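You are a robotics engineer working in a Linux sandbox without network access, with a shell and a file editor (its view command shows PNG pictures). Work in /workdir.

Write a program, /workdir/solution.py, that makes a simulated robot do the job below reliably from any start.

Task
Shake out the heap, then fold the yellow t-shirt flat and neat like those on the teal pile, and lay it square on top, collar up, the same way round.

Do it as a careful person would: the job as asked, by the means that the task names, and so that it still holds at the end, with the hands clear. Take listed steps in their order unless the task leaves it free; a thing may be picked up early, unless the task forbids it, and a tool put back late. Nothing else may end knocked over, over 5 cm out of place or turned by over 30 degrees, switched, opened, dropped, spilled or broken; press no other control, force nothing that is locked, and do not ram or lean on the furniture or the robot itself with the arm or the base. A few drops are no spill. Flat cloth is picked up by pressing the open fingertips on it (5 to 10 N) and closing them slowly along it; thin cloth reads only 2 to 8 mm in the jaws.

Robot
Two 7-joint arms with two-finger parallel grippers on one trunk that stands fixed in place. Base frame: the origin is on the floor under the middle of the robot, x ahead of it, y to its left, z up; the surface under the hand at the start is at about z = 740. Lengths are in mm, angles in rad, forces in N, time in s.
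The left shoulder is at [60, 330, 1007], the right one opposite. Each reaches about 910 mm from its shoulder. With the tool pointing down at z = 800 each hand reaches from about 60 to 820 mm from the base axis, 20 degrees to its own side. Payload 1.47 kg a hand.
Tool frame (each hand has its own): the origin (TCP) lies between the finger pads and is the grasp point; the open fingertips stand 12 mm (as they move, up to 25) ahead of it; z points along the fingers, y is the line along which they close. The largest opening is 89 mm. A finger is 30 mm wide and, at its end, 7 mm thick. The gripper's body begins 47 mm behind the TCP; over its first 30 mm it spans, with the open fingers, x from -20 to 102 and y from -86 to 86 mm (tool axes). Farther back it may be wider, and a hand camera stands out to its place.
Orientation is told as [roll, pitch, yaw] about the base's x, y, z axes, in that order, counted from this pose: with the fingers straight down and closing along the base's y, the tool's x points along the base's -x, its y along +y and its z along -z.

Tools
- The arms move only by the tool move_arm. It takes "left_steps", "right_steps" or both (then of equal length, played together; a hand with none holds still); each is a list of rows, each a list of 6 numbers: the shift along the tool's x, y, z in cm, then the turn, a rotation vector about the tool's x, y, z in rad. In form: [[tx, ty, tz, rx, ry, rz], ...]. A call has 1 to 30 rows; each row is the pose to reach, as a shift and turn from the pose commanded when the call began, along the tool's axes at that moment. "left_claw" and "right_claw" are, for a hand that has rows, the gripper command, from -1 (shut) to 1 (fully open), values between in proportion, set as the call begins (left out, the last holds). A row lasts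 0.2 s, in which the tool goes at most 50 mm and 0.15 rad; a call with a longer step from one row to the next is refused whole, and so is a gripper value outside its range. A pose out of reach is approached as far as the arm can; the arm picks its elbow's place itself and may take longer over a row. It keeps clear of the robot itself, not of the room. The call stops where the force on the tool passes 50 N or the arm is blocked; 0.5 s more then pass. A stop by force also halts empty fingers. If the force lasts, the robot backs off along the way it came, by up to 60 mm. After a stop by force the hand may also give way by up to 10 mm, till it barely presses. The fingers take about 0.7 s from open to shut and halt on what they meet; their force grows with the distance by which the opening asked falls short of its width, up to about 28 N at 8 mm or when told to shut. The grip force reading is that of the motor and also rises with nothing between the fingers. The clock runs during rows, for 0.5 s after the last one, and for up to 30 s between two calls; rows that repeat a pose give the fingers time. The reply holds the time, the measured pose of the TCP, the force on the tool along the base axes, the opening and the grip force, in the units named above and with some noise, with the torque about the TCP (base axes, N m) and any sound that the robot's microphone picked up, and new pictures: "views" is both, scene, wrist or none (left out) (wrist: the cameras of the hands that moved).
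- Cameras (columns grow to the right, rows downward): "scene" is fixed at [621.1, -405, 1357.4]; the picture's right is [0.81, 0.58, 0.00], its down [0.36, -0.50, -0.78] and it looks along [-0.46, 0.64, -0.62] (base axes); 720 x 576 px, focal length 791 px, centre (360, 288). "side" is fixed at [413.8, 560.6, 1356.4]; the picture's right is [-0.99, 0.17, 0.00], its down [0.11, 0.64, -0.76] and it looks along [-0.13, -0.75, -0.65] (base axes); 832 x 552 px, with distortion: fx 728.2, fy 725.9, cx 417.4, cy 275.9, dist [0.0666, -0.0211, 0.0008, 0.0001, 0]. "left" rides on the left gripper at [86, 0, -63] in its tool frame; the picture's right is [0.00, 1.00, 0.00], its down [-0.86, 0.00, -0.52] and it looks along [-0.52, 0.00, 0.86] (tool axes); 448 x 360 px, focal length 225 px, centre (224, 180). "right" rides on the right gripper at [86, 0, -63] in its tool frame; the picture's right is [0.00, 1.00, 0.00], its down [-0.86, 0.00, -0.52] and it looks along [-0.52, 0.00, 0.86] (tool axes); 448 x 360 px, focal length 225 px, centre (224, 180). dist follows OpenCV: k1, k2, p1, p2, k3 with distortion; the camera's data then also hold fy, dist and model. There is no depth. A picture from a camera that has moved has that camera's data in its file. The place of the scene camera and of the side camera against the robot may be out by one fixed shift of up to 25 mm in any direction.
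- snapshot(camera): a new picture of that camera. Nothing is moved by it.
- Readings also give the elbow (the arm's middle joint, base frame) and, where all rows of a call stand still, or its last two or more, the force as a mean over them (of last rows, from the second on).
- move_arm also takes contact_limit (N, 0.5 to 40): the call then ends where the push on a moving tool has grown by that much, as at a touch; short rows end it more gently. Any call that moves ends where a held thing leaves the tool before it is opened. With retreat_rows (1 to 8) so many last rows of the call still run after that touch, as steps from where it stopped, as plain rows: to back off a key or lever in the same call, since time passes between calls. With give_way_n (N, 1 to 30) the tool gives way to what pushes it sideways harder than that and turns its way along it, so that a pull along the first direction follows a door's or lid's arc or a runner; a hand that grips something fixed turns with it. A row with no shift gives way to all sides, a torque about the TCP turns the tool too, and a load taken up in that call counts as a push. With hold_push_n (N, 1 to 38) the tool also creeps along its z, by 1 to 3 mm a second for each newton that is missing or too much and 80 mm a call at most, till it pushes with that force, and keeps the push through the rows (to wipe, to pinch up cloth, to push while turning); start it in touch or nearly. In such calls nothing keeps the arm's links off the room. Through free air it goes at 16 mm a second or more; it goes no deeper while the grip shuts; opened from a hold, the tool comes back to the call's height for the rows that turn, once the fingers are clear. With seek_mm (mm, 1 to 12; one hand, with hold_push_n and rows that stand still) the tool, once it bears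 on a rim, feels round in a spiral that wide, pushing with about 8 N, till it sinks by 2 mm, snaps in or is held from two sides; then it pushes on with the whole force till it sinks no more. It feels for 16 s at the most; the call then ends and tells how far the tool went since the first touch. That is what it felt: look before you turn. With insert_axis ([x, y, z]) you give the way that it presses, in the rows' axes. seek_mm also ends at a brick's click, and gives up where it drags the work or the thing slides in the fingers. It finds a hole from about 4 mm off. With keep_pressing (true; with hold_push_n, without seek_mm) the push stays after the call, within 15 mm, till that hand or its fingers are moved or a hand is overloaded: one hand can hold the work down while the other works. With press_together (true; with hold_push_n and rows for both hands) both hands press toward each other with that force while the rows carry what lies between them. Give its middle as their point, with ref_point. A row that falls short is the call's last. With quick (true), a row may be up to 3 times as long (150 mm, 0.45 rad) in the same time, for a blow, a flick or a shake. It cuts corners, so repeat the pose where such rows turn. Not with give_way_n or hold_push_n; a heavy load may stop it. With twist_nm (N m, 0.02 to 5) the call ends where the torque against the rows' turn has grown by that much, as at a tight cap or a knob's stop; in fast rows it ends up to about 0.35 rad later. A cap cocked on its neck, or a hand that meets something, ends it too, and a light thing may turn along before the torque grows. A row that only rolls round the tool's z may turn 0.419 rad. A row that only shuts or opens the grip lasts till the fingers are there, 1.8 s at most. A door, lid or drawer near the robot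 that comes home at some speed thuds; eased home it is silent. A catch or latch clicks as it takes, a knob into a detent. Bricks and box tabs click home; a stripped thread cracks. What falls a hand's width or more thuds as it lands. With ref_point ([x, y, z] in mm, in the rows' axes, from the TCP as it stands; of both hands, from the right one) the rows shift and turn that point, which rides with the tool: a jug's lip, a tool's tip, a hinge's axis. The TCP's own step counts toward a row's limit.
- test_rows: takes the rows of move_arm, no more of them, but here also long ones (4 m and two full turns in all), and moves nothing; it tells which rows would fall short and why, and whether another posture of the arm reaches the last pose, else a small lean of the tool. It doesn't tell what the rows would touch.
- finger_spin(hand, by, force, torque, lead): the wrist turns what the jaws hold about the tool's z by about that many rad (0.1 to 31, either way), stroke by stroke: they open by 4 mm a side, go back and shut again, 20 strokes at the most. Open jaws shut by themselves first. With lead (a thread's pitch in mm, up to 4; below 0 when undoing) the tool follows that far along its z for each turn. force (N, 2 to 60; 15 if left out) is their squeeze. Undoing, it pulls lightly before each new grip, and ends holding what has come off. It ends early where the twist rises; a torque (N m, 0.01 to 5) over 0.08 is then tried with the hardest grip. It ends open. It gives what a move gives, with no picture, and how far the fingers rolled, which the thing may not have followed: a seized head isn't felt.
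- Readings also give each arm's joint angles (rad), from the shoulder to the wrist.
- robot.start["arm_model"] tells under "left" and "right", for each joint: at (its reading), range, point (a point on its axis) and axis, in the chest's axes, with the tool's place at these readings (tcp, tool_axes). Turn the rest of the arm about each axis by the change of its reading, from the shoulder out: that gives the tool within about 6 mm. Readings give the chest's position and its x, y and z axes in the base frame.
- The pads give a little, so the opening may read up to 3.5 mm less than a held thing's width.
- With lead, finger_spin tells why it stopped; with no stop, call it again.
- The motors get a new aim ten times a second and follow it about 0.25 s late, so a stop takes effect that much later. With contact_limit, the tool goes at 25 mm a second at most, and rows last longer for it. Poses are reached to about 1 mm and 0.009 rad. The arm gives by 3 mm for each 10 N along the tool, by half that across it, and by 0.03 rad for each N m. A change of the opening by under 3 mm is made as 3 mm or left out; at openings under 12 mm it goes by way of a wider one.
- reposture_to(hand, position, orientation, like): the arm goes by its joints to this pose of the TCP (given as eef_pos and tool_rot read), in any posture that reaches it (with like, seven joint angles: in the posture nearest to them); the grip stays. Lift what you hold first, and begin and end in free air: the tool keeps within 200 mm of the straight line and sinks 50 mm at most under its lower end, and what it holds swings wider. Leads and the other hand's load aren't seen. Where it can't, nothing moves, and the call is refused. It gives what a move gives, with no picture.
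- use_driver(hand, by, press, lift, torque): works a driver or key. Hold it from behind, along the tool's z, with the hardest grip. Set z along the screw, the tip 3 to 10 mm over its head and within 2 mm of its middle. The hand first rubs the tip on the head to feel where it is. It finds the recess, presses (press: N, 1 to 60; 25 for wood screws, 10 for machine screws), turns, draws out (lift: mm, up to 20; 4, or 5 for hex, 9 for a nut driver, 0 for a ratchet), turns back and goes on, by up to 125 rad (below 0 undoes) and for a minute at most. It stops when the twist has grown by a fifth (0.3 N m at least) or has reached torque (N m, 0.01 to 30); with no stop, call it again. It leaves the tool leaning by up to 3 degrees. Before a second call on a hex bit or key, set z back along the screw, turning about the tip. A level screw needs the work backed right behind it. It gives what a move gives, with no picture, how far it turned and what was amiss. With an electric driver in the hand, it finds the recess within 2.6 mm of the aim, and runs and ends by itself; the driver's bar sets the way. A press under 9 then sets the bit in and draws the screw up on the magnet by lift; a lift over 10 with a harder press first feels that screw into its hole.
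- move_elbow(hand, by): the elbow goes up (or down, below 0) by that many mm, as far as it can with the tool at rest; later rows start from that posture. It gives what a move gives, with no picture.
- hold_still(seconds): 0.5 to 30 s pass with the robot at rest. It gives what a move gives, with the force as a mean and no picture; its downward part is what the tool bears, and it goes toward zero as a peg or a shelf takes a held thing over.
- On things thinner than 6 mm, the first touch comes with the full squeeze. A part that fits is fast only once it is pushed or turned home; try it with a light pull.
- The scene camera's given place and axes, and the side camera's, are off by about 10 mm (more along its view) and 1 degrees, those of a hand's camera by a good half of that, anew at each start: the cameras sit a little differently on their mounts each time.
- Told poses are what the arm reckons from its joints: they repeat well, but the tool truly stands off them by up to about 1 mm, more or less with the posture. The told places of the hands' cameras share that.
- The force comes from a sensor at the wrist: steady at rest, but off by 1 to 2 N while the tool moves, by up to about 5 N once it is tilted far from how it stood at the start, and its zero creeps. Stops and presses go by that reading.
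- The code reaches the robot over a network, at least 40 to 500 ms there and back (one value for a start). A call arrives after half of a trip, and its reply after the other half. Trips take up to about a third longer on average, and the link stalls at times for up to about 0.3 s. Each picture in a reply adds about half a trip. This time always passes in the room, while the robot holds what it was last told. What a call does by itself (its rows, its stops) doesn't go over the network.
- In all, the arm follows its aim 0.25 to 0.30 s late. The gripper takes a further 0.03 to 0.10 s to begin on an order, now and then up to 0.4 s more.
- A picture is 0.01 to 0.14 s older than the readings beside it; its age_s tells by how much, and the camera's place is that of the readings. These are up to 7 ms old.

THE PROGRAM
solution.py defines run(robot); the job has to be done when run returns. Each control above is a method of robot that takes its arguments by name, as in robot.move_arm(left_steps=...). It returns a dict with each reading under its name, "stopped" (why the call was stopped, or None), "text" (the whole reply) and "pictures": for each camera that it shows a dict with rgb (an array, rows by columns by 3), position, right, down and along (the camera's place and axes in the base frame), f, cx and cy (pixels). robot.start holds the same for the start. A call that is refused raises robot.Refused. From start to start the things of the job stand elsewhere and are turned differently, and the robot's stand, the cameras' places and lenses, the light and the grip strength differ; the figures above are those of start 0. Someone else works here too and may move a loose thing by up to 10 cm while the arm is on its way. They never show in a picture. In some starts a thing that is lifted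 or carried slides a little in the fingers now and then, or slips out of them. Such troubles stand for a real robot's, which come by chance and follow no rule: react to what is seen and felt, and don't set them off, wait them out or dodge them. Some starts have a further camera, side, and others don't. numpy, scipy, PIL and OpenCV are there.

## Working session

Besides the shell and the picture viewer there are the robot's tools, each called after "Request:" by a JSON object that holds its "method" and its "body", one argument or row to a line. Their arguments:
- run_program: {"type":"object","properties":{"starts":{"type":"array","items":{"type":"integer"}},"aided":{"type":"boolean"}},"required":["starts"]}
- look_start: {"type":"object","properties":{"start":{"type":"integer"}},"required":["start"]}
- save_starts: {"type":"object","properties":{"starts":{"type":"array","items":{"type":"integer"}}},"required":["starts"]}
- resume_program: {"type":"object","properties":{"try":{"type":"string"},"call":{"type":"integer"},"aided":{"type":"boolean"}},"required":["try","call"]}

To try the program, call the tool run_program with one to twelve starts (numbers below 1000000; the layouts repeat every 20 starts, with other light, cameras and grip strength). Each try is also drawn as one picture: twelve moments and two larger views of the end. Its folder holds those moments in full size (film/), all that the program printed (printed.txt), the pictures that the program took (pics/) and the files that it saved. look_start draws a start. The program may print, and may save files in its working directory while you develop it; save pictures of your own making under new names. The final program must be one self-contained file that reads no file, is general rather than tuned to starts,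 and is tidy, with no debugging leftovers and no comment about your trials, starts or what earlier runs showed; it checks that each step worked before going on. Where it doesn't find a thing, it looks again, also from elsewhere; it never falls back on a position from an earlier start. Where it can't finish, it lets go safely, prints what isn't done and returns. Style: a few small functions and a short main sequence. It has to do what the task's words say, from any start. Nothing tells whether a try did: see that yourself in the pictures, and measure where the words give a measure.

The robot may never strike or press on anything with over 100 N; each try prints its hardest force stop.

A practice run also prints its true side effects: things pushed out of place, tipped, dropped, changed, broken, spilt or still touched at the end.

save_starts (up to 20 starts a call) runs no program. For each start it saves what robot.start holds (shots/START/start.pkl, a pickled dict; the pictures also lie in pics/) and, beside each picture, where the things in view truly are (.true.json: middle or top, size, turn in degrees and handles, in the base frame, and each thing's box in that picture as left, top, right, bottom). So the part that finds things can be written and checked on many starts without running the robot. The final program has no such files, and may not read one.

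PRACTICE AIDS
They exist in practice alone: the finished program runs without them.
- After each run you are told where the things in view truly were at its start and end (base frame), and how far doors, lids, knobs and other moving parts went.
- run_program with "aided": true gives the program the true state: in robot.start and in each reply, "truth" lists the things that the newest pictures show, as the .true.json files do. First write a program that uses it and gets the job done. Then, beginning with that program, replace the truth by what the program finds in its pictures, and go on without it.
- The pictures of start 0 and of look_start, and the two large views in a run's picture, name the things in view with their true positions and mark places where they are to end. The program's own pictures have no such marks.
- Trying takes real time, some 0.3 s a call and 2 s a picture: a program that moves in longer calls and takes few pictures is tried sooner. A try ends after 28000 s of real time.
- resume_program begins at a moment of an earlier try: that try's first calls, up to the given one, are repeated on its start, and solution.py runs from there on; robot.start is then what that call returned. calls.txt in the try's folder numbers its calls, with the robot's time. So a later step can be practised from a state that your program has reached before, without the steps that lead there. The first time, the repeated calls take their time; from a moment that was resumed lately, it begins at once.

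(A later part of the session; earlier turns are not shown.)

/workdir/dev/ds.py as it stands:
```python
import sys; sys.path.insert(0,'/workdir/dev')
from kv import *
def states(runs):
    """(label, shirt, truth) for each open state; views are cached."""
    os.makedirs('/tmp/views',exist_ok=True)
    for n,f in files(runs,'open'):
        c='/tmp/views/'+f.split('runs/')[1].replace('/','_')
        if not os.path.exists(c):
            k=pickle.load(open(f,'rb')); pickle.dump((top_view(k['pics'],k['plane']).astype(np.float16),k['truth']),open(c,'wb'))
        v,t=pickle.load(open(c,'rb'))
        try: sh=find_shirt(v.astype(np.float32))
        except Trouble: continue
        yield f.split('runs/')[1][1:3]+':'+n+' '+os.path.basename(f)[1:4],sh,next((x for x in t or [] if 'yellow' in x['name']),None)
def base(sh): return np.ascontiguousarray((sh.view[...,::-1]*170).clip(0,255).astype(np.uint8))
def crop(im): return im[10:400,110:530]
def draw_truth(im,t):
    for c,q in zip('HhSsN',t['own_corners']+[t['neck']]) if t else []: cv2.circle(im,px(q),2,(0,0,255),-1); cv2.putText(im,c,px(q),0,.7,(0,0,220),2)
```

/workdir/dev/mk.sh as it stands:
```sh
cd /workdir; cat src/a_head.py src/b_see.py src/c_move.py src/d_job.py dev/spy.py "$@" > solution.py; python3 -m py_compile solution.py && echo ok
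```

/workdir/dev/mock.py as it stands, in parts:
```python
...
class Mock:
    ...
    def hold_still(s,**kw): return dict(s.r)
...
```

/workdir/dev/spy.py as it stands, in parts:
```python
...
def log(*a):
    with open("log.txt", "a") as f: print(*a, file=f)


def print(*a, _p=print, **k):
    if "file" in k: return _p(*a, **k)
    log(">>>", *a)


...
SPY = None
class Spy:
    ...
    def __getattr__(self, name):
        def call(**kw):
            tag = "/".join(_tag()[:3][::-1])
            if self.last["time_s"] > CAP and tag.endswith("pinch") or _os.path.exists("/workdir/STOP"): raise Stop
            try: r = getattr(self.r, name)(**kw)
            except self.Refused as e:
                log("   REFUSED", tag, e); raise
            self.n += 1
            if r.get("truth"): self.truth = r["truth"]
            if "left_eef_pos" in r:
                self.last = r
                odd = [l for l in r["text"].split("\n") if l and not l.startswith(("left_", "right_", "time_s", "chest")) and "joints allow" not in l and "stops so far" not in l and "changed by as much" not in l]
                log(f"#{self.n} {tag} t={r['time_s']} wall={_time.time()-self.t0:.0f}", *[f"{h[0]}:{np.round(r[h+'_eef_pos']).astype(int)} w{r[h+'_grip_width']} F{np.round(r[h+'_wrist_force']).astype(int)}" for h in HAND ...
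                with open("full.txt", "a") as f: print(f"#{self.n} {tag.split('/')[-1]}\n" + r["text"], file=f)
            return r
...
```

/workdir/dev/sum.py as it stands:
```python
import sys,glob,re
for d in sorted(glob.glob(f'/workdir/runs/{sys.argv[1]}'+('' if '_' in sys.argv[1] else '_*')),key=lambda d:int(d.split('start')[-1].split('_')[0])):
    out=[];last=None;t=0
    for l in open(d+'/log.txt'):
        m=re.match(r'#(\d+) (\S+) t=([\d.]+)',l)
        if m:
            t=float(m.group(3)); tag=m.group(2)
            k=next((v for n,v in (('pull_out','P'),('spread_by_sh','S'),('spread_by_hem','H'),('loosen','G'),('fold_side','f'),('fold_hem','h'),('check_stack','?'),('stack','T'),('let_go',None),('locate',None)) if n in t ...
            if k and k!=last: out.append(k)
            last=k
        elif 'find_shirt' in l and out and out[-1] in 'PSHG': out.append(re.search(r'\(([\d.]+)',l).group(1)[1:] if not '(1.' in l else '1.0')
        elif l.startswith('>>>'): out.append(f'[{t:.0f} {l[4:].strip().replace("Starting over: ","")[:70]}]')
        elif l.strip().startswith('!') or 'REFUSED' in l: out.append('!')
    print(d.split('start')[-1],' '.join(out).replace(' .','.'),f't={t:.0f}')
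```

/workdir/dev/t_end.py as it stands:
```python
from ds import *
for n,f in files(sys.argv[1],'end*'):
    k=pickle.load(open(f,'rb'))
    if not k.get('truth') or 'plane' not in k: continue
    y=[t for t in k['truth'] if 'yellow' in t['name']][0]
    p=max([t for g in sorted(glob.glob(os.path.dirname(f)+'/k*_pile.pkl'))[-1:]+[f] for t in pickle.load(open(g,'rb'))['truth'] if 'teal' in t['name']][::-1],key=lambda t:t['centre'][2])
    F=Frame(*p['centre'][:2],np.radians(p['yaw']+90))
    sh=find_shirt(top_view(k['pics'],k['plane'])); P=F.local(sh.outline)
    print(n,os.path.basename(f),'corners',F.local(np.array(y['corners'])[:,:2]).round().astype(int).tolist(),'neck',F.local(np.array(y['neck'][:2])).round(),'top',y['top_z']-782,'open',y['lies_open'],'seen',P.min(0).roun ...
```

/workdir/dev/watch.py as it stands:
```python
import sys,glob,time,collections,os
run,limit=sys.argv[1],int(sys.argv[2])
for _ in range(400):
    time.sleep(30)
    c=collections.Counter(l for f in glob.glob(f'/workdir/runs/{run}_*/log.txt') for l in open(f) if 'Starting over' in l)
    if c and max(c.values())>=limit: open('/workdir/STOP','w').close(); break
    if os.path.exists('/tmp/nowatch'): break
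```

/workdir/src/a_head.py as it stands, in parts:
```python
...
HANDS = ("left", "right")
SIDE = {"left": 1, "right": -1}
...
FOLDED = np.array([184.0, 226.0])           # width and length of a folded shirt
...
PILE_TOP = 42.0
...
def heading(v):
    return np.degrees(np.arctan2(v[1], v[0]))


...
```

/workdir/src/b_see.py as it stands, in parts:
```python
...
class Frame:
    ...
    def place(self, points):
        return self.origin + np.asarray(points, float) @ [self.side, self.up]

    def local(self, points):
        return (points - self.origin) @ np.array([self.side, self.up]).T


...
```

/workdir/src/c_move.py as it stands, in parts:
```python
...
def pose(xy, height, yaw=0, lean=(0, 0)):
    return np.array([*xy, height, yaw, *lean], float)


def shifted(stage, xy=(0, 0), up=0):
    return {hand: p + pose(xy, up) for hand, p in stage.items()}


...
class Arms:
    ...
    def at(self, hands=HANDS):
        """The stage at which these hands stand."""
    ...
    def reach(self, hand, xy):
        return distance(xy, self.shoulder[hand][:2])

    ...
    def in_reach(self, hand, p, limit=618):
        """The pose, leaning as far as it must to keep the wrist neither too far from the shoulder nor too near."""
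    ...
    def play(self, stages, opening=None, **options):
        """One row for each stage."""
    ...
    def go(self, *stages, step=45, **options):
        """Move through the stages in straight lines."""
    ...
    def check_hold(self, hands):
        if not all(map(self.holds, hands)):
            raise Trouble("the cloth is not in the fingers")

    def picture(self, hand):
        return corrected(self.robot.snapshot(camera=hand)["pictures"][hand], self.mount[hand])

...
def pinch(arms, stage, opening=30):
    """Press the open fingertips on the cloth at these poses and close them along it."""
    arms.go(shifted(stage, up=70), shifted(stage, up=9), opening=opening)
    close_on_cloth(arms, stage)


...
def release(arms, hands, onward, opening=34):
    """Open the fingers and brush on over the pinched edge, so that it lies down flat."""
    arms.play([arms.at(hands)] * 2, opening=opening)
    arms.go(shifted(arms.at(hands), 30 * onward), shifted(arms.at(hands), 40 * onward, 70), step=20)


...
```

```bash
cd /workdir; sed -i 's/tag.endswith("pinch")/tag.endswith("spread\/pinch")/' dev/spy.py; cat > dev/e9.py <<'E'

CAP = 430
def obs(arms, pile, name):
    pics = [arms.picture(h) for h in HANDS]
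    t = [t for t in SPY.truth or [] if "yellow" in t["name"]]
    if t: log("   OBS", name, "neck", pile.local(np.array(t[0]["neck"][:2])).round().tolist(), t[0]["neck"][2] - 782, "corners", pile.local(np.array(t[0]["corners"])[:, :2]).round().astype(int).tolist(),
              "own", pile.local(np.array(t[0]["own_corners"])[:, :2]).round().astype(int).tolist(), "hands", [pile.local(p[:2]).round().tolist() for p in arms.at().values()])
    _pickle.dump(dict(pics=pics, truth=SPY.truth, plane=PILE_TOP + 12, pile=(*pile.origin, pile.angle)), open(f"k{SPY.n:03d}_pile{name}.pkl", "wb"))


def stack(arms, pack, size, pile):
    width, length = size
    hang = length - 12

    def abreast(middle, height, line):
        return {h: pose(middle + SIDE[h] * line * (width / 2 - 18), height, heading(line) + SIDE[h] * 180, 45 * line * (h == "right")) for h in HANDS}

    def over_pile(along, height):
        return abreast(pile.place((0, along)), PILE_TOP + height, pile.side)
    edge = pack.place((0, 12 - length / 2))
    pinch(arms, abreast(edge, 12, -pack.side), opening=44)
    arms.go(*[abreast(edge + along * pack.up, height, -pack.side) for along, height in ((30, 60), (110, hang - 28), (110, hang + 70))], step=30)
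    far = next(along for along in range(60, -400, -2) if arms.reach("right", over_pile(along, 0)["right"][:2]) < 888)
    log("   far", far, "size", size)
    for trial in range(4):
        top = over_pile(far, hang + 25)
        if trial == 2: top = shifted(top, -20 * pile.side)
        top["left"] = arms.in_reach("left", top["left"], 435)
        arms.go(shifted(top, -40 * pile.up), top, step=30)
        arms.check_hold(HANDS)
        if trial in (1, 3):
            arms.reading = arms.robot.hold_still(seconds=2)
        if trial == 1: obs(arms, pile, "hang")
        swing = ((-90, 0), (-180, 0), (-90, 0), (0, 0), (-20, -65), (-60, -125))
        arms.play([shifted(arms.at(), along * pile.up, up) for along, up in swing], quick=True)
        obs(arms, pile, "swung")
        arms.go(over_pile(70 - FOLDED[1] / 2, 40), over_pile(33 - FOLDED[1] / 2, 13), step=20)
        obs(arms, pile, "laid")
        arms.check_hold(HANDS)
        if trial < 3: arms.go(over_pile(-50, 80), step=30)
    release(arms, HANDS, -pile.up, opening=44)


_check = check_stack
def check_stack(arms, pile):
    try: _check(arms, pile)
    except Trouble as t: print("check:", t)
E
python3 dev/mock.py heap 014_start17/k017_open 014_start0/k057_open 014_start9/k044_open 014_start2/k082_open 014_start8/k044_open 014_start13/k111_open 014_start13/k120_side 014_start13/k129_side 014_start13/k140_half 014_start17/k103_pile 014_start17/k105_pile 014_start17/k118_end | cut -c1-170 | tail -62
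```

```text
104 spread_by_shoulders/spread/pinch/close_on_cloth [532  40   3 230   0   0] [ 370 -154    3 -130    0    0]
105 spread_by_shoulders/spread/pinch/close_on_cloth [532  40   3 230   0   0] [ 370 -154    3 -130    0    0]
108 spread_by_shoulders/spread/go [564  25 420 180  10  -6] [ 336   25  420 -180    0    0]
110 spread_by_shoulders/spread/go [636  25 420 180  19 -10] [ 264   25  420 -180    0    0]
112 spread_by_shoulders/spread [633  25 420 180  18  -9] [ 267   25  420 -180    0    0]
114 spread_by_shoulders/spread/go [633 205 405 180  10  -2] [ 267  205  405 -180    2    6]
117 spread_by_shoulders/spread/go [ 633 -210    5  180   16  -15] [ 267 -210    5 -180   -5   -3]
118 spread_by_shoulders/spread/release [ 633 -210    5  180   16  -15] [ 267 -210    5 -180   -5   -3]
119 spread_by_shoulders/spread/release/go [ 633 -250   75  180   22  -21] [ 267 -250   75 -180   -5   -3]
123 locate_shirt/look/go [450 338 321  90   0 -31] [ 450 -288  321  -90    0   31]
127 spread_by_shoulders/spread/pinch/go [ 586 -134    9  183    2   -1] [ 345 -147    9 -177    0    0]
129 spread_by_shoulders/spread/pinch/close_on_cloth [ 586 -134    3  183    2   -1] [ 345 -147    3 -177    0    0]
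130 spread_by_shoulders/spread/pinch/close_on_cloth [ 586 -134    3  183    2   -1] [ 345 -147    3 -177    0    0]
133 spread_by_shoulders/spread/go [450 133 420 270   0   0] [450 -83 420 -90   0   0]
136 spread_by_shoulders/spread/go [450 206 420 270   0   0] [ 450 -156  420  -90    0    0]
137 spread_by_shoulders/spread [450 203 420 270   0   0] [ 450 -153  420  -90    0    0]
139 spread_by_shoulders/spread/go [705 203 405 270  20  -4] [ 705 -153  405  -90   21    6]
142 spread_by_shoulders/spread/go [290 203   5 270   0   0] [ 290 -153    5  -90    0    0]
143 spread_by_shoulders/spread/release [290 203   5 270   0   0] [ 290 -153    5  -90    0    0]
145 spread_by_shoulders/spread/release/go [250 203  75 270  -3   2] [ 250 -153   75  -90    0    0]
151 locate_shirt/look/go [450 338 321  90   0 -31] [ 450 -288  321  -90    0   31]
155 fold_side/fold_over/pinch/go [ 374 -162    9  178    0    0] [ 645 -125    9 -182    0    0]
156 fold_side/fold_over/pinch/close_on_cloth [ 374 -162    3  178    0    0] [ 645 -125    3 -182    0    0]
157 fold_side/fold_over/pinch/close_on_cloth [ 374 -162    3  178    0    0] [ 645 -125    3 -182    0    0]
160 fold_side/fold_over/go [368  37  20 178   0   0] [ 648  -28   14 -182    0    0]
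161 fold_side/fold_over/release [368  37  20 178   0   0] [ 648  -28   14 -182    0    0]
163 fold_side/fold_over/release/go [368  77  90 178   0   0] [ 648   12   84 -182    0    0]
166 fold_side/look/go [458 252 281  90   0 -31] [ 458 -204  281  -90    0   31]
170 fold_side/fold_over/pinch/go [649 151   9 178   0   0] [ 365  230    9 -182    0    0]
172 fold_side/fold_over/pinch/close_on_cloth [649 151   3 178   0   0] [ 365  230    3 -182    0    0]
173 fold_side/fold_over/pinch/close_on_cloth [649 151   3 178   0   0] [ 365  230    3 -182    0    0]
176 fold_side/fold_over/go [647  76  14 178   0   0] [ 346   15   30 -182    0    0]
177 fold_side/fold_over/release [647  76  14 178   0   0] [ 346   15   30 -182    0    0]
178 fold_side/fold_over/release/go [645  36  84 178   0   0] [ 344  -25  100 -182    0    0]
182 fold_side/look/go [458 252 281  90   0 -31] [ 458 -204  281  -90    0   31]
188 fold_hem_up/fold_over/pinch/go [654  94  14 268   0  -8] [ 660  -55   14 -272    0    8]
189 fold_hem_up/fold_over/pinch/close_on_cloth [654  94   8 268   0  -8] [ 660  -55    8 -272    0    8]
190 fold_hem_up/fold_over/pinch/close_on_cloth [654  94   8 268   0  -8] [ 660  -55    8 -272    0    8]
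195 fold_hem_up/fold_over/go [280  96  28 268   0  -8] [ 265  -52   28 -272    0    8]
196 fold_hem_up/fold_over/release [280  96  28 268   0  -8] [ 265  -52   28 -272    0    8]
198 fold_hem_up/fold_over/release/go [240  97  98 268   0  -8] [ 225  -51   98 -272    0    8]
203 fold_hem_up/look/go [348 205 281  90   0 -31] [ 348 -151  281  -90    0   31]
206 look_at_pile/look/go [420 603 281  90   0 -31] [ 360 -430  280  -90    0    0]
206 look_at_pile/look/go [421 637 281  90   0 -31] [ 360 -430  280  -90    0    0]
213 pinch/go [456  90  21 268   0   0] [449 -67  21 -92   2  45]
214 pinch/close_on_cloth [456  90  15 268   0   0] [449 -67  15 -92   2  45]
215 pinch/close_on_cloth [456  90  15 268   0   0] [449 -67  15 -92   2  45]
218 go [346  95 283 268   0   0] [339 -62 283 -92   2  45]
222 go [499 610 280 255  17  11] [ 458  459  280 -105   23   55]
224  [441 626 155 255  17  11] [ 400  475  155 -105   23   55]
226 go [364 647  55 255   0   0] [ 323  496   55 -105   14   49]
227 release [364 647  55 255   0   0] [ 323  496   55 -105   14   49]
229 release/go [326 657 125 255   0   0] [ 284  506  125 -105   14   49]
234 look_at_pile/look/go [421 638 281  90   0 -31] [ 360 -430  280  -90    0    0]
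Starting over: the shirt does not lie square on the pile
235  [421 638 281  90   0 -31] [ 360 -430  280  -90    0    0]
237 go [360 430 280  90   0   0] [ 360 -430  280  -90    0    0]
238  [360 430 280  90   0   0] [ 360 -430  280  -90    0    0]
240 go [360 430 280  90   0   0] [ 360 -430  280  -90    0    0]
241 locate_shirt/look/go [450 338 321  90   0 -31] [ 450 -288  321  -90    0   31]
end of pictures pop from empty list
2.841773748397827
```

```bash
cd /workdir; sh dev/mk.sh dev/e9.py; rm -f STOP /tmp/nowatch; (nohup setsid python3 dev/watch.py 016 9 >/dev/null 2>&1 &)
```

```text
ok
```

Request:
{"method": "run_program", "body": {
  "starts": [40,41,42,43,44,46,48,49,51,53,57,58],
  "aided": true
}}

```text
start 40: the program ran to its end; ended at 452 s after 183 calls; force stops 0; side effects: none; picture: runs/016_start40/film.png
truly, at the start (base frame, mm): yellow t-shirt middle [417.0, 41.0, 772.0], its own corners (two of the hem, then the upper outer ends) [[496.0, 45.0, 741.0], [424.0, 36.0, 741.0], [368.0, 139.0, 741.0], [472.0, -36.0, 741.0]], the middle of its top edge [333.0, 63.0, 745.0], 20% lying open; folded teal t-shirt middle [426.0, 507.0, 771.0], turned -100.0 degrees; folded teal t-shirt middle [435.0, 505.0, 750.0], turned -103.0 degrees
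truly, at the end (base frame, mm): yellow t-shirt middle [441.0, -17.0, 746.0], its own corners (two of the hem, then the upper outer ends) [[601.0, -228.0, 742.0], [305.0, -238.0, 758.0], [228.0, 62.0, 748.0], [576.0, 84.0, 746.0]], the middle of its top edge [446.0, 182.0, 749.0], 84% lying open; folded teal t-shirt middle [426.0, 507.0, 771.0], turned -100.0 degrees; folded teal t-shirt middle [435.0, 505.0, 750.0], turned -103.0 degrees

start 41: the program ran to its end; ended at 400 s after 182 calls; force stops 0; side effects: none; picture: runs/016_start41/film.png
truly, at the start (base frame, mm): yellow t-shirt middle [417.0, 41.0, 772.0], its own corners (two of the hem, then the upper outer ends) [[496.0, 45.0, 741.0], [424.0, 36.0, 741.0], [368.0, 139.0, 741.0], [472.0, -36.0, 741.0]], the middle of its top edge [333.0, 63.0, 745.0], 20% lying open
truly, at the end (base frame, mm): yellow t-shirt middle [409.0, 550.0, 795.0], its own corners (two of the hem, then the upper outer ends) [[507.0, 620.0, 793.0], [476.0, 439.0, 791.0], [475.0, 542.0, 791.0], [476.0, 542.0, 789.0]], the middle of its top edge [525.0, 543.0, 783.0], 30% lying open

start 42: the program ran to its end; ended at 406 s after 181 calls; force stops 0; side effects: none; picture: runs/016_start42/film.png
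truly, at the start (base frame, mm): yellow t-shirt middle [417.0, 41.0, 772.0], its own corners (two of the hem, then the upper outer ends) [[496.0, 45.0, 741.0], [424.0, 36.0, 741.0], [368.0, 139.0, 741.0], [472.0, -36.0, 741.0]], the middle of its top edge [333.0, 63.0, 745.0], 20% lying open; folded teal t-shirt middle [380.0, 544.0, 771.0], turned -105.0 degrees; folded teal t-shirt middle [389.0, 544.0, 750.0], turned -107.0 degrees
truly, at the end (base frame, mm): yellow t-shirt middle [379.0, 544.0, 792.0], its own corners (two of the hem, then the upper outer ends) [[490.0, 633.0, 749.0], [453.0, 445.0, 787.0], [455.0, 507.0, 788.0], [427.0, 503.0, 786.0]], the middle of its top edge [484.0, 506.0, 783.0], 31% lying open

start 43: the program ran to its end; ended at 433 s after 182 calls; force stops 0; side effects: tee is still touched; picture: runs/016_start43/film.png
truly, at the start (base frame, mm): yellow t-shirt middle [423.0, 59.0, 772.0], its own corners (two of the hem, then the upper outer ends) [[344.0, 55.0, 741.0], [416.0, 64.0, 741.0], [472.0, -39.0, 741.0], [368.0, 136.0, 741.0]], the middle of its top edge [507.0, 37.0, 745.0], 20% lying open; folded teal t-shirt middle [396.0, 549.0, 771.0], turned -89.0 degrees; folded teal t-shirt middle [406.0, 553.0, 750.0], turned -92.0 degrees
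truly, at the end (base frame, mm): yellow t-shirt middle [453.0, 66.0, 744.0], its own corners (two of the hem, then the upper outer ends) [[304.0, 265.0, 744.0], [598.0, 297.0, 749.0], [632.0, -67.0, 747.0], [281.0, -54.0, 741.0]], the middle of its top edge [462.0, -127.0, 742.0], 92% lying open

start 44: the program ran to its end; ended at 398 s after 167 calls; force stops 0; side effects: none; picture: runs/016_start44/film.png
truly, at the start (base frame, mm): yellow t-shirt middle [423.0, 59.0, 772.0], its own corners (two of the hem, then the upper outer ends) [[344.0, 55.0, 741.0], [416.0, 64.0, 741.0], [472.0, -39.0, 741.0], [368.0, 136.0, 741.0]], the middle of its top edge [507.0, 37.0, 745.0], 20% lying open
truly, at the end (base frame, mm): yellow t-shirt middle [373.0, 536.0, 793.0], its own corners (two of the hem, then the upper outer ends) [[434.0, 634.0, 790.0], [481.0, 458.0, 775.0], [471.0, 552.0, 785.0], [412.0, 605.0, 797.0]], the middle of its top edge [480.0, 563.0, 783.0], 30% lying open; folded teal t-shirt middle [375.0, 540.0, 771.0], turned -75.0 degrees; folded teal t-shirt middle [386.0, 553.0, 750.0], turned -77.0 degrees

start 46: the program ran to its end; ended at 608 s after 259 calls; force stops 0; side effects: none; picture: runs/016_start46/film.png
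truly, at the start (base frame, mm): yellow t-shirt middle [423.0, 59.0, 772.0], its own corners (two of the hem, then the upper outer ends) [[344.0, 55.0, 741.0], [416.0, 64.0, 741.0], [472.0, -39.0, 741.0], [368.0, 136.0, 741.0]], the middle of its top edge [507.0, 37.0, 745.0], 20% lying open
truly, at the end (base frame, mm): yellow t-shirt middle [439.0, 486.0, 793.0], its own corners (two of the hem, then the upper outer ends) [[493.0, 581.0, 788.0], [549.0, 413.0, 770.0], [529.0, 506.0, 791.0], [451.0, 537.0, 796.0]], the middle of its top edge [538.0, 519.0, 783.0], 30% lying open

start 48: the program ran to its end; ended at 399 s after 165 calls; force stops 0; side effects: none; picture: runs/016_start48/film.png
truly, at the start (base frame, mm): yellow t-shirt middle [417.0, 41.0, 772.0], its own corners (two of the hem, then the upper outer ends) [[496.0, 45.0, 741.0], [424.0, 36.0, 741.0], [368.0, 139.0, 741.0], [472.0, -36.0, 741.0]], the middle of its top edge [333.0, 63.0, 745.0], 20% lying open; folded teal t-shirt middle [437.0, 516.0, 771.0], turned -70.0 degrees; folded teal t-shirt middle [445.0, 526.0, 750.0], turned -73.0 degrees
truly, at the end (base frame, mm): yellow t-shirt middle [428.0, 517.0, 794.0], its own corners (two of the hem, then the upper outer ends) [[466.0, 640.0, 773.0], [529.0, 446.0, 782.0], [502.0, 545.0, 786.0], [472.0, 566.0, 788.0]], the middle of its top edge [542.0, 558.0, 782.0], 32% lying open; folded teal t-shirt middle [436.0, 516.0, 771.0], turned -70.0 degrees; folded teal t-shirt middle [445.0, 526.0, 750.0], turned -73.0 degrees

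start 49: the program ran to its end; ended at 327 s after 152 calls; force stops 0; side effects: none; picture: runs/016_start49/film.png
truly, at the start (base frame, mm): yellow t-shirt middle [417.0, 41.0, 772.0], its own corners (two of the hem, then the upper outer ends) [[496.0, 45.0, 741.0], [424.0, 36.0, 741.0], [368.0, 139.0, 741.0], [472.0, -36.0, 741.0]], the middle of its top edge [333.0, 63.0, 745.0], 20% lying open; folded teal t-shirt middle [431.0, 517.0, 771.0], turned -65.0 degrees; folded teal t-shirt middle [438.0, 523.0, 750.0], turned -68.0 degrees; tea towel middle [806.0, -232.0, 763.0], its own corners [[816.0, -94.0, 741.0], [737.0, -239.0, 741.0], [878.0, -340.0, 741.0], [884.0, -200.0, 752.0]], 23% lying open
truly, at the end (base frame, mm): yellow t-shirt middle [406.0, 509.0, 793.0], its own corners (two of the hem, then the upper outer ends) [[459.0, 623.0, 787.0], [532.0, 474.0, 790.0], [460.0, 550.0, 788.0], [456.0, 493.0, 787.0]], the middle of its top edge [504.0, 565.0, 783.0], 29% lying open; folded teal t-shirt middle [430.0, 516.0, 771.0], turned -66.0 degrees; folded teal t-shirt middle [438.0, 523.0, 750.0], turned -68.0 degrees

start 51: the program ran to its end; ended at 395 s after 181 calls; force stops 0; side effects: none; picture: runs/016_start51/film.png
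truly, at the start (base frame, mm): yellow t-shirt middle [417.0, 41.0, 772.0], its own corners (two of the hem, then the upper outer ends) [[496.0, 46.0, 741.0], [424.0, 37.0, 741.0], [368.0, 139.0, 741.0], [472.0, -36.0, 741.0]], the middle of its top edge [333.0, 63.0, 745.0], 20% lying open; folded teal t-shirt middle [438.0, 480.0, 771.0], turned -87.0 degrees; folded teal t-shirt middle [449.0, 486.0, 750.0], turned -90.0 degrees
truly, at the end (base frame, mm): yellow t-shirt middle [455.0, 482.0, 791.0], its own corners (two of the hem, then the upper outer ends) [[498.0, 521.0, 786.0], [518.0, 392.0, 785.0], [504.0, 473.0, 799.0], [551.0, 598.0, 741.0]], the middle of its top edge [556.0, 456.0, 780.0], 33% lying open; folded teal t-shirt middle [437.0, 480.0, 771.0], turned -87.0 degrees; folded teal t-shirt middle [449.0, 486.0, 750.0], turned -90.0 degrees

start 53: the program ran to its end; ended at 382 s after 167 calls; force stops 0; side effects: none; picture: runs/016_start53/film.png
truly, at the start (base frame, mm): yellow t-shirt middle [423.0, 59.0, 772.0], its own corners (two of the hem, then the upper outer ends) [[344.0, 55.0, 741.0], [416.0, 64.0, 741.0], [472.0, -39.0, 741.0], [368.0, 136.0, 741.0]], the middle of its top edge [507.0, 37.0, 745.0], 20% lying open; folded teal t-shirt middle [430.0, 481.0, 771.0], turned -70.0 degrees; folded teal t-shirt middle [438.0, 490.0, 750.0], turned -72.0 degrees
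truly, at the end (base frame, mm): yellow t-shirt middle [427.0, 481.0, 793.0], its own corners (two of the hem, then the upper outer ends) [[497.0, 566.0, 788.0], [556.0, 433.0, 790.0], [492.0, 510.0, 791.0], [476.0, 458.0, 792.0]], the middle of its top edge [527.0, 519.0, 783.0], 29% lying open; folded teal t-shirt middle [429.0, 481.0, 771.0], turned -70.0 degrees; folded teal t-shirt middle [438.0, 490.0, 750.0], turned -72.0 degrees

start 57: the program ran to its end; ended at 432 s after 183 calls; force stops 0; side effects: tee is still touched; picture: runs/016_start57/film.png
truly, at the start (base frame, mm): yellow t-shirt middle [423.0, 59.0, 772.0], its own corners (two of the hem, then the upper outer ends) [[344.0, 55.0, 741.0], [416.0, 64.0, 741.0], [472.0, -39.0, 741.0], [368.0, 136.0, 741.0]], the middle of its top edge [507.0, 37.0, 745.0], 20% lying open; folded teal t-shirt middle [422.0, 544.0, 771.0], turned -105.0 degrees
truly, at the end (base frame, mm): yellow t-shirt middle [357.0, -16.0, 748.0], its own corners (two of the hem, then the upper outer ends) [[514.0, 132.0, 748.0], [276.0, 237.0, 741.0], [446.0, -27.0, 756.0], [477.0, -176.0, 747.0]], the middle of its top edge [283.0, -215.0, 753.0], 60% lying open; folded teal t-shirt middle [422.0, 544.0, 771.0], turned -105.0 degrees; folded teal t-shirt middle [432.0, 544.0, 750.0], turned -108.0 degrees

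start 58: the program ran to its end; ended at 435 s after 154 calls; force stops 0; side effects: none; picture: runs/016_start58/film.png
truly, at the start (base frame, mm): yellow t-shirt middle [423.0, 59.0, 772.0], its own corners (two of the hem, then the upper outer ends) [[344.0, 55.0, 741.0], [416.0, 64.0, 741.0], [472.0, -39.0, 741.0], [368.0, 136.0, 741.0]], the middle of its top edge [507.0, 37.0, 745.0], 20% lying open
truly, at the end (base frame, mm): yellow t-shirt middle [420.0, 74.0, 750.0], its own corners (two of the hem, then the upper outer ends) [[280.0, -106.0, 758.0], [313.0, 119.0, 769.0], [451.0, 153.0, 741.0], [556.0, -58.0, 755.0]], the middle of its top edge [591.0, 149.0, 744.0], 61% lying open; folded teal t-shirt middle [431.0, 557.0, 771.0], turned -97.0 degrees; folded teal t-shirt middle [441.0, 553.0, 750.0], turned -100.0 degrees
```

```bash
cd /workdir; touch /tmp/nowatch; python3 dev/sum.py 016; for d in runs/016_*; do echo == $d; grep -E 'OBS|  far' $d/log.txt | cut -c1-230; grep -B1 'stack t=' $d/log.txt >/dev/null; done
```

```text
40 P.34 G.52 H.58 S 1.0 f [195 the sides are not folded evenly] G.46 G.82 H.95 G.67 H.94 G.63 H.91 t=452
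41 P.31 G.51 G.85 H 1.0 S 1.0 H 1.0 S 1.0 f h T ? [400 check: the shirt does not lie square on the pile] [400 The shirt lies folded on the pile.] t=400
42 P.31 G.5 G.82 H 1.0 S 1.0 H 1.0 S 1.0 f h T ! ? [406 The shirt lies folded on the pile.] t=406
43 P.38 G.52 H.89 G.65 H.98 G.62 H.88 G.62 P.42 G.59 H.95 S.97 H 1.0 S t=433
44 P.35 G.55 G.8 S.97 S 1.0 S.99 f h T ? [397 check: the shirt does not lie square on the pile] [397 The shirt lies folded on the pile.] t=397
46 P.4 G.45 G.92 H.88 G.69 H.83 G.61 H.84 P.41 G.61 S.97 H 1.0 S.98 f h T ? [607 check: the shirt does not lie square on the pile] [607 The shirt lies folded on the pile.] t=607
48 P.31 G.47 G.96 S.91 H 1.0 S 1.0 f h T ? [398 The shirt lies folded on the pile.] t=398
49 P.31 G.51 G.87 H 1.0 S 1.0 f h T ? [327 The shirt lies folded on the pile.] t=327
51 P.32 G.51 G.84 H 1.0 G.67 H 1.0 S 1.0 f h T ? [394 check: the shirt does not lie square on the pile] [394 The shirt lies folded on the pile.] t=394
53 P.32 G.45 G.76 S ! H 1.0 S 1.0 f h T ? [381 check: the shirt does not lie square on the pile] [381 The shirt lies folded on the pile.] t=381
57 P.4 G.43 G.81 S.97 f [186 the sides are not folded evenly] G.63 H.85 G.65 H.89 G.71 H.85 G.64 H t=432
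58 P.4 G.45 G.91 H.82 G.68 H.77 G.6 H.83 P.42 G.59 G.67 t=434
== runs/016_start40
== runs/016_start41
   far 48 size [187.06235253 212.10697247]
   OBS swung neck [8.0, 137.0] -26.0 corners [[-92, -12], [-70, 129], [97, 128], [89, -16]] own [[68, 115], [-50, 108], [38, 60], [-26, 75]] hands [[75.0, -12.0], [-75.0, -11.0]]
   OBS laid neck [-0.0, 112.0] 1.0 corners [[-93, -80], [-55, 121], [98, 99], [90, -81]] own [[66, 92], [-62, 77], [38, 37], [-33, 45]] hands [[75.0, -78.0], [-75.0, -79.0]]
   OBS hang neck [1.0, 70.0] 17.0 corners [[-64, -6], [-87, 62], [107, 70], [98, 20]] own [[69, 43], [-54, 41], [33, 53], [-25, 46]] hands [[75.0, 48.0], [-76.0, 48.0]]
   OBS swung neck [4.0, 143.0] -27.0 corners [[-93, -11], [-47, 160], [103, 128], [90, -15]] own [[78, 122], [-74, 117], [27, 74], [-24, 83]] hands [[76.0, -12.0], [-76.0, -11.0]]
   OBS laid neck [2.0, 112.0] 1.0 corners [[-92, -80], [-50, 123], [109, 94], [91, -81]] own [[79, 89], [-80, 87], [25, 47], [-25, 55]] hands [[77.0, -78.0], [-75.0, -79.0]]
   OBS swung neck [-10.0, 142.0] -30.0 corners [[-113, -12], [-104, 130], [87, 130], [70, -15]] own [[62, 122], [-112, 111], [-16, 92], [-31, 89]] hands [[56.0, -12.0], [-97.0, -11.0]]
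   OBS laid neck [1.0, 116.0] 1.0 corners [[-91, -80], [-113, 78], [101, 100], [92, -82]] own [[78, 89], [-105, 84], [-5, 66], [-18, 60]] hands [[77.0, -79.0], [-75.0, -79.0]]
   OBS swung neck [8.0, 139.0] -34.0 corners [[-89, -16], [-85, 134], [105, 125], [91, -14]] own [[81, 121], [-92, 109], [3, 96], [0, 95]] hands [[75.0, -11.0], [-75.0, -12.0]]
   OBS laid neck [5.0, 116.0] 1.0 corners [[-91, -79], [-95, 87], [112, 92], [92, -81]] own [[82, 89], [-100, 77], [1, 65], [2, 66]] hands [[77.0, -79.0], [-75.0, -79.0]]
== runs/016_start42
   far 60 size [176.23290793 215.59317917]
   OBS swung neck [-7.0, 135.0] -34.0 corners [[-82, -7], [-93, 137], [117, 107], [87, -7]] own [[109, 115], [-55, 122], [44, 78], [-28, 81]] hands [[69.0, 2.0], [-69.0, 1.0]]
   OBS laid neck [-12.0, 117.0] 0.0 corners [[-88, -81], [-101, 106], [118, 91], [85, -86]] own [[111, 97], [-64, 94], [42, 46], [-33, 55]] hands [[71.0, -79.0], [-69.0, -78.0]]
   OBS hang neck [-1.0, 82.0] 18.0 corners [[-88, 34], [-90, 79], [106, 87], [117, 29]] own [[116, 58], [-52, 57], [40, 63], [-23, 47]] hands [[71.0, 60.0], [-72.0, 59.0]]
   OBS swung neck [-10.0, 131.0] -35.0 corners [[-86, -9], [-87, 144], [119, 111], [96, -5]] own [[119, 111], [-60, 123], [27, 103], [-29, 90]] hands [[70.0, -0.0], [-71.0, -1.0]]
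   OBS laid neck [-12.0, 117.0] 0.0 corners [[-88, -81], [-110, 101], [120, 92], [85, -86]] own [[120, 92], [-71, 97], [26, 69], [-30, 61]] hands [[70.0, -80.0], [-69.0, -78.0]]
   OBS swung neck [-24.0, 149.0] -26.0 corners [[-107, -6], [-110, 127], [96, 124], [77, -5]] own [[104, 115], [-83, 118], [-16, 119], [-51, 91]] hands [[50.0, 0.0], [-90.0, 3.0]]
   OBS laid neck [-11.0, 119.0] 0.0 corners [[-87, -80], [-116, 94], [107, 99], [86, -85]] own [[115, 91], [-88, 96], [-8, 85], [-38, 59]] hands [[70.0, -79.0], [-68.0, -78.0]]
   OBS swung neck [-7.0, 139.0] -36.0 corners [[-85, -8], [-102, 131], [120, 114], [96, -4]] own [[117, 104], [-70, 124], [-8, 123], [-24, 98]] hands [[71.0, 1.0], [-70.0, 1.0]]
   OBS laid neck [-10.0, 119.0] -1.0 corners [[-87, -81], [-108, 101], [115, 93], [88, -86]] own [[114, 86], [-79, 99], [-15, 87], [-28, 61]] hands [[71.0, -80.0], [-69.0, -78.0]]
== runs/016_start43
== runs/016_start44
   far 34 size [182.3315566  214.47728993]
   OBS swung neck [1.0, 123.0] -11.0 corners [[89, -39], [-90, -25], [-90, 124], [87, 112]] own [[87, 87], [-55, 108], [-14, 57], [69, 56]] hands [[72.0, -27.0], [-73.0, -24.0]]
   OBS laid neck [-8.0, 108.0] 1.0 corners [[89, -89], [-90, -80], [-99, 99], [79, 104]] own [[85, 79], [-63, 89], [-20, 38], [68, 49]] hands [[74.0, -79.0], [-73.0, -78.0]]
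   OBS hang neck [-3.0, 62.0] 27.0 corners [[84, -7], [-88, 10], [-94, 70], [89, 56]] own [[61, 24], [-64, 39], [-6, 50], [62, 29]] hands [[74.0, 34.0], [-73.0, 34.0]]
   OBS swung neck [4.0, 124.0] -10.0 corners [[90, -37], [-90, -24], [-85, 129], [93, 109]] own [[88, 88], [-48, 113], [26, 87], [71, 61]] hands [[74.0, -26.0], [-74.0, -24.0]]
   OBS laid neck [-8.0, 108.0] 1.0 corners [[88, -90], [-89, -79], [-105, 97], [90, 96]] own [[84, 83], [-63, 94], [18, 79], [68, 53]] hands [[74.0, -79.0], [-72.0, -78.0]]
   OBS swung neck [-17.0, 124.0] -11.0 corners [[70, -36], [-107, -25], [-122, 107], [70, 111]] own [[62, 90], [-105, 101], [-19, 108], [42, 62]] hands [[53.0, -25.0], [-93.0, -25.0]]
   OBS laid neck [-15.0, 111.0] 1.0 corners [[91, -82], [-88, -78], [-133, 86], [72, 104]] own [[65, 86], [-107, 86], [-22, 96], [48, 53]] hands [[72.0, -79.0], [-74.0, -78.0]]
   OBS swung neck [10.0, 124.0] -14.0 corners [[89, -38], [-88, -26], [-115, 120], [95, 106]] own [[82, 91], [-94, 109], [2, 115], [56, 66]] hands [[73.0, -25.0], [-74.0, -27.0]]
   OBS laid neck [-7.0, 113.0] 1.0 corners [[89, -89], [-82, -89], [-132, 90], [89, 97]] own [[74, 85], [-110, 84], [-16, 98], [52, 57]] hands [[74.0, -79.0], [-73.0, -78.0]]
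== runs/016_start46
   far 60 size [178.97944825 218.71129461]
   OBS swung neck [-1.0, 129.0] -27.0 corners [[89, -6], [-84, -2], [-81, 147], [87, 141]] own [[70, 118], [-50, 129], [6, 80], [55, 51]] hands [[69.0, 2.0], [-71.0, 1.0]]
   OBS laid neck [-4.0, 110.0] 1.0 corners [[92, -83], [-84, -79], [-97, 107], [86, 106]] own [[70, 89], [-56, 100], [6, 45], [55, 13]] hands [[72.0, -79.0], [-71.0, -80.0]]
   OBS hang neck [-10.0, 76.0] 32.0 corners [[106, 29], [-93, 41], [-104, 98], [89, 87]] own [[65, 54], [-60, 60], [7, 52], [54, 58]] hands [[71.0, 60.0], [-71.0, 61.0]]
   OBS swung neck [1.0, 126.0] -27.0 corners [[90, -8], [-83, 0], [-94, 137], [90, 142]] own [[74, 116], [-69, 120], [11, 103], [54, 59]] hands [[72.0, 0.0], [-71.0, 2.0]]
   OBS laid neck [-4.0, 111.0] 1.0 corners [[91, -82], [-83, -79], [-103, 108], [91, 103]] own [[72, 88], [-82, 101], [8, 68], [53, 24]] hands [[71.0, -80.0], [-71.0, -79.0]]
   OBS swung neck [-19.0, 129.0] -27.0 corners [[71, -8], [-104, 1], [-114, 133], [69, 145]] own [[54, 122], [-102, 106], [-16, 120], [28, 68]] hands [[51.0, -0.0], [-92.0, 2.0]]
   OBS laid neck [-9.0, 112.0] 1.0 corners [[92, -82], [-77, -87], [-109, 101], [94, 97]] own [[65, 91], [-106, 91], [-8, 87], [41, 33]] hands [[72.0, -79.0], [-72.0, -79.0]]
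   OBS swung neck [0.0, 129.0] -29.0 corners [[92, -5], [-82, -1], [-98, 139], [88, 145]] own [[70, 120], [-97, 102], [-9, 128], [43, 74]] hands [[71.0, 1.0], [-71.0, 0.0]]
   OBS laid neck [-3.0, 112.0] 1.0 corners [[93, -83], [-83, -80], [-119, 93], [94, 104]] own [[70, 89], [-107, 91], [-11, 100], [43, 36]] hands [[72.0, -79.0], [-72.0, -80.0]]
== runs/016_start48
   far 18 size [185.19871621 213.69784118]
   OBS swung neck [-3.0, 117.0] -1.0 corners [[89, -53], [-87, -47], [-100, 105], [86, 105]] own [[88, 80], [-54, 87], [31, 54], [19, 41]] hands [[73.0, -41.0], [-74.0, -41.0]]
   OBS laid neck [-4.0, 110.0] 1.0 corners [[90, -91], [-92, -79], [-101, 99], [85, 100]] own [[89, 77], [-56, 84], [30, 51], [19, 41]] hands [[74.0, -79.0], [-75.0, -80.0]]
   OBS hang neck [-6.0, 45.0] 20.0 corners [[97, -20], [-81, -3], [-112, 40], [93, 48]] own [[82, 18], [-62, 27], [24, 30], [26, 2]] hands [[75.0, 17.0], [-75.0, 18.0]]
   OBS swung neck [-2.0, 122.0] -8.0 corners [[92, -53], [-91, -42], [-111, 105], [96, 106]] own [[100, 86], [-75, 88], [27, 62], [24, 54]] hands [[75.0, -42.0], [-75.0, -42.0]]
   OBS laid neck [-9.0, 116.0] 0.0 corners [[90, -89], [-91, -79], [-116, 95], [91, 105]] own [[100, 83], [-79, 80], [24, 58], [23, 53]] hands [[74.0, -78.0], [-75.0, -79.0]]
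   OBS swung neck [-22.0, 124.0] -9.0 corners [[74, -52], [-105, -46], [-126, 101], [77, 109]] own [[77, 86], [-109, 78], [-4, 69], [7, 55]] hands [[56.0, -41.0], [-94.0, -42.0]]
   OBS laid neck [-22.0, 118.0] -1.0 corners [[94, -81], [-86, -88], [-128, 91], [78, 109]] own [[79, 85], [-109, 71], [-3, 67], [8, 55]] hands [[76.0, -79.0], [-75.0, -79.0]]
   OBS swung neck [3.0, 122.0] -10.0 corners [[91, -53], [-90, -39], [-113, 105], [101, 102]] own [[103, 73], [-98, 73], [6, 77], [33, 55]] hands [[75.0, -42.0], [-75.0, -41.0]]
   OBS laid neck [-1.0, 119.0] -2.0 corners [[89, -95], [-90, -78], [-119, 96], [98, 100]] own [[104, 72], [-100, 69], [3, 74], [33, 53]] hands [[75.0, -79.0], [-75.0, -78.0]]
== runs/016_start49
   far 18 size [183.68104694 218.3853857 ]
   OBS swung neck [11.0, 92.0] 1.0 corners [[86, -60], [-92, -52], [-87, 84], [107, 69]] own [[81, 69], [-39, 76], [37, 24], [-31, 10]] hands [[73.0, -44.0], [-74.0, -42.0]]
   OBS laid neck [12.0, 86.0] 1.0 corners [[87, -102], [-94, -79], [-86, 80], [110, 65]] own [[84, 66], [-38, 73], [37, 23], [-32, 5]] hands [[74.0, -80.0], [-74.0, -78.0]]
   OBS hang neck [4.0, 39.0] 34.0 corners [[100, -9], [-87, 2], [-101, 51], [101, 31]] own [[64, 20], [-46, 18], [26, 25], [-36, 20]] hands [[74.0, 19.0], [-73.0, 18.0]]
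   OBS swung neck [13.0, 95.0] 1.0 corners [[88, -56], [-90, -51], [-96, 87], [111, 69]] own [[84, 74], [-48, 82], [32, 30], [-33, 21]] hands [[74.0, -41.0], [-73.0, -42.0]]
   OBS laid neck [15.0, 91.0] 1.0 corners [[87, -98], [-93, -79], [-96, 82], [112, 67]] own [[85, 71], [-49, 80], [32, 29], [-33, 18]] hands [[74.0, -78.0], [-75.0, -77.0]]
   OBS swung neck [-8.0, 94.0] 1.0 corners [[69, -57], [-110, -48], [-124, 78], [101, 63]] own [[61, 75], [-88, 79], [2, 39], [-48, 19]] hands [[55.0, -42.0], [-94.0, -41.0]]
   OBS laid neck [-11.0, 88.0] 1.0 corners [[84, -94], [-91, -93], [-128, 64], [100, 62]] own [[61, 75], [-94, 70], [-1, 36], [-49, 13]] hands [[74.0, -80.0], [-75.0, -76.0]]
   OBS swung neck [12.0, 96.0] 1.0 corners [[87, -56], [-89, -50], [-107, 86], [110, 71]] own [[83, 76], [-80, 84], [17, 47], [-33, 22]] hands [[73.0, -42.0], [-74.0, -42.0]]
   OBS laid neck [13.0, 92.0] 1.0 corners [[89, -97], [-91, -85], [-106, 82], [111, 67]] own [[83, 74], [-81, 81], [16, 45], [-34, 19]] hands [[74.0, -78.0], [-74.0, -77.0]]
== runs/016_start51
   far 60 size [196.76329886 222.44517961]
   OBS swung neck [-26.0, 137.0] -41.0 corners [[-87, -15], [-102, 133], [110, 130], [84, 5]] own [[38, 36], [-81, 100], [8, 85], [55, 72]] hands [[78.0, 3.0], [-80.0, -1.0]]
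   OBS laid neck [-32.0, 122.0] -11.0 corners [[-100, -78], [-115, 107], [121, 112], [81, -74]] own [[36, 33], [-85, 76], [5, 59], [54, 68]] hands [[81.0, -80.0], [-79.0, -78.0]]
   OBS hang neck [-25.0, 95.0] 14.0 corners [[99, 30], [-88, 35], [-101, 92], [127, 93]] own [[36, 0], [-75, 68], [-11, 47], [74, 42]] hands [[81.0, 60.0], [-80.0, 59.0]]
   OBS swung neck [-33.0, 156.0] -35.0 corners [[76, -4], [-85, -12], [-100, 133], [128, 139]] own [[32, 54], [-77, 106], [-6, 86], [83, 134]] hands [[80.0, 0.0], [-79.0, 0.0]]
   OBS laid neck [-31.0, 126.0] -18.0 corners [[81, -74], [-100, -78], [-112, 117], [131, 115]] own [[32, 50], [-86, 77], [-6, 58], [84, 120]] hands [[81.0, -80.0], [-80.0, -79.0]]
   OBS swung neck [-49.0, 156.0] -31.0 corners [[65, 4], [-107, -12], [-126, 125], [108, 136]] own [[16, 62], [-106, 96], [-32, 92], [65, 139]] hands [[60.0, 2.0], [-100.0, 1.0]]
   OBS laid neck [-45.0, 131.0] -20.0 corners [[80, -72], [-100, -78], [-119, 114], [124, 112]] own [[17, 55], [-106, 75], [-23, 70], [79, 124]] hands [[80.0, -80.0], [-80.0, -78.0]]
   OBS swung neck [-32.0, 122.0] -16.0 corners [[80, -1], [-99, 1], [-100, 132], [133, 126]] own [[32, 67], [-87, 106], [-12, 98], [100, 123]] hands [[81.0, 0.0], [-81.0, 3.0]]
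   OBS laid neck [-24.0, 123.0] -1.0 corners [[82, -73], [-98, -79], [-111, 116], [139, 112]] own [[32, 64], [-92, 82], [-12, 68], [106, 121]] hands [[81.0, -80.0], [-80.0, -79.0]]
== runs/016_start53
   far 60 size [175.33045299 212.94635362]
   OBS swung neck [7.0, 138.0] -12.0 corners [[86, -11], [-86, -7], [-81, 146], [96, 130]] own [[58, 122], [-24, 132], [-13, 55], [-45, 64]] hands [[70.0, 0.0], [-69.0, 0.0]]
   OBS laid neck [-4.0, 104.0] 1.0 corners [[89, -80], [-87, -81], [-91, 100], [108, 85]] own [[57, 97], [-36, 104], [-14, 20], [-49, 19]] hands [[69.0, -79.0], [-70.0, -79.0]]
   OBS hang neck [2.0, 83.0] 25.0 corners [[103, 38], [-77, 38], [-88, 91], [90, 80]] own [[47, 56], [-30, 53], [-10, 56], [-45, 61]] hands [[70.0, 60.0], [-71.0, 60.0]]
   OBS swung neck [6.0, 141.0] -22.0 corners [[84, -8], [-86, -6], [-92, 140], [95, 135]] own [[59, 128], [-40, 139], [-5, 72], [-44, 76]] hands [[69.0, 1.0], [-70.0, 1.0]]
   OBS laid neck [-2.0, 108.0] 1.0 corners [[90, -80], [-85, -80], [-101, 98], [109, 85]] own [[57, 97], [-49, 104], [-7, 38], [-47, 33]] hands [[70.0, -79.0], [-69.0, -78.0]]
   OBS swung neck [-8.0, 135.0] -21.0 corners [[67, -10], [-104, -5], [-116, 129], [79, 133]] own [[39, 125], [-71, 130], [-9, 91], [-49, 74]] hands [[50.0, 1.0], [-89.0, 0.0]]
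   OBS laid neck [-2.0, 106.0] 2.0 corners [[89, -79], [-86, -79], [-113, 93], [97, 96]] own [[52, 98], [-75, 106], [-1, 63], [-40, 40]] hands [[69.0, -79.0], [-71.0, -78.0]]
   OBS swung neck [10.0, 137.0] -24.0 corners [[86, -8], [-84, -4], [-100, 135], [97, 132]] own [[59, 127], [-71, 130], [9, 109], [-33, 75]] hands [[69.0, 1.0], [-71.0, 1.0]]
   OBS laid neck [1.0, 109.0] 1.0 corners [[91, -80], [-84, -80], [-118, 95], [101, 94]] own [[56, 98], [-89, 107], [6, 73], [-38, 41]] hands [[70.0, -78.0], [-70.0, -78.0]]
== runs/016_start57
== runs/016_start58
```

```bash
cd /workdir; python3 dev/kv.py 016 'half,end' 4 440; cd dev; python3 t_end.py 016
```

```text
41 k182_end.pkl corners [[-80, -105], [-89, 82], [118, 85], [90, -111]] neck [ 12. 108.] top 41.0 open 0.3 seen [ -93. -117.] [119. 115.]
42 k181_end.pkl corners [[-81, -108], [-106, 94], [117, 91], [89, -101]] neck [-10. 111.] top 34.0 open 0.31 seen [-109. -110.] [116. 125.]
44 k167_end.pkl corners [[86, -112], [-83, -96], [-130, 86], [91, 93]] neck [ -5. 107.] top 31.0 open 0.3 seen [-120. -115.] [104. 113.]
46 k259_end.pkl corners [[86, -103], [-70, -98], [-117, 92], [96, 102]] neck [  1. 112.] top 30.0 open 0.3 seen [-114. -107.] [105. 120.]
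48 k165_end.pkl corners [[95, -103], [-74, -104], [-115, 92], [102, 95]] neck [  3. 114.] top 35.0 open 0.32 seen [-112. -114.] [111. 121.]
49 k152_end.pkl corners [[93, -112], [-77, -109], [-105, 75], [113, 63]] neck [15. 88.] top 38.0 open 0.29 seen [-111. -127.] [112. 102.]
51 k181_end.pkl corners [[86, -75], [-87, -102], [-116, 102], [144, 112]] neck [-30. 118.] top 35.0 open 0.33 seen [-106. -104.] [141. 127.]
53 k167_end.pkl corners [[86, -104], [-74, -99], [-117, 90], [101, 90]] neck [  2. 105.] top 30.0 open 0.29 seen [-121. -113.] [106. 114.]
```

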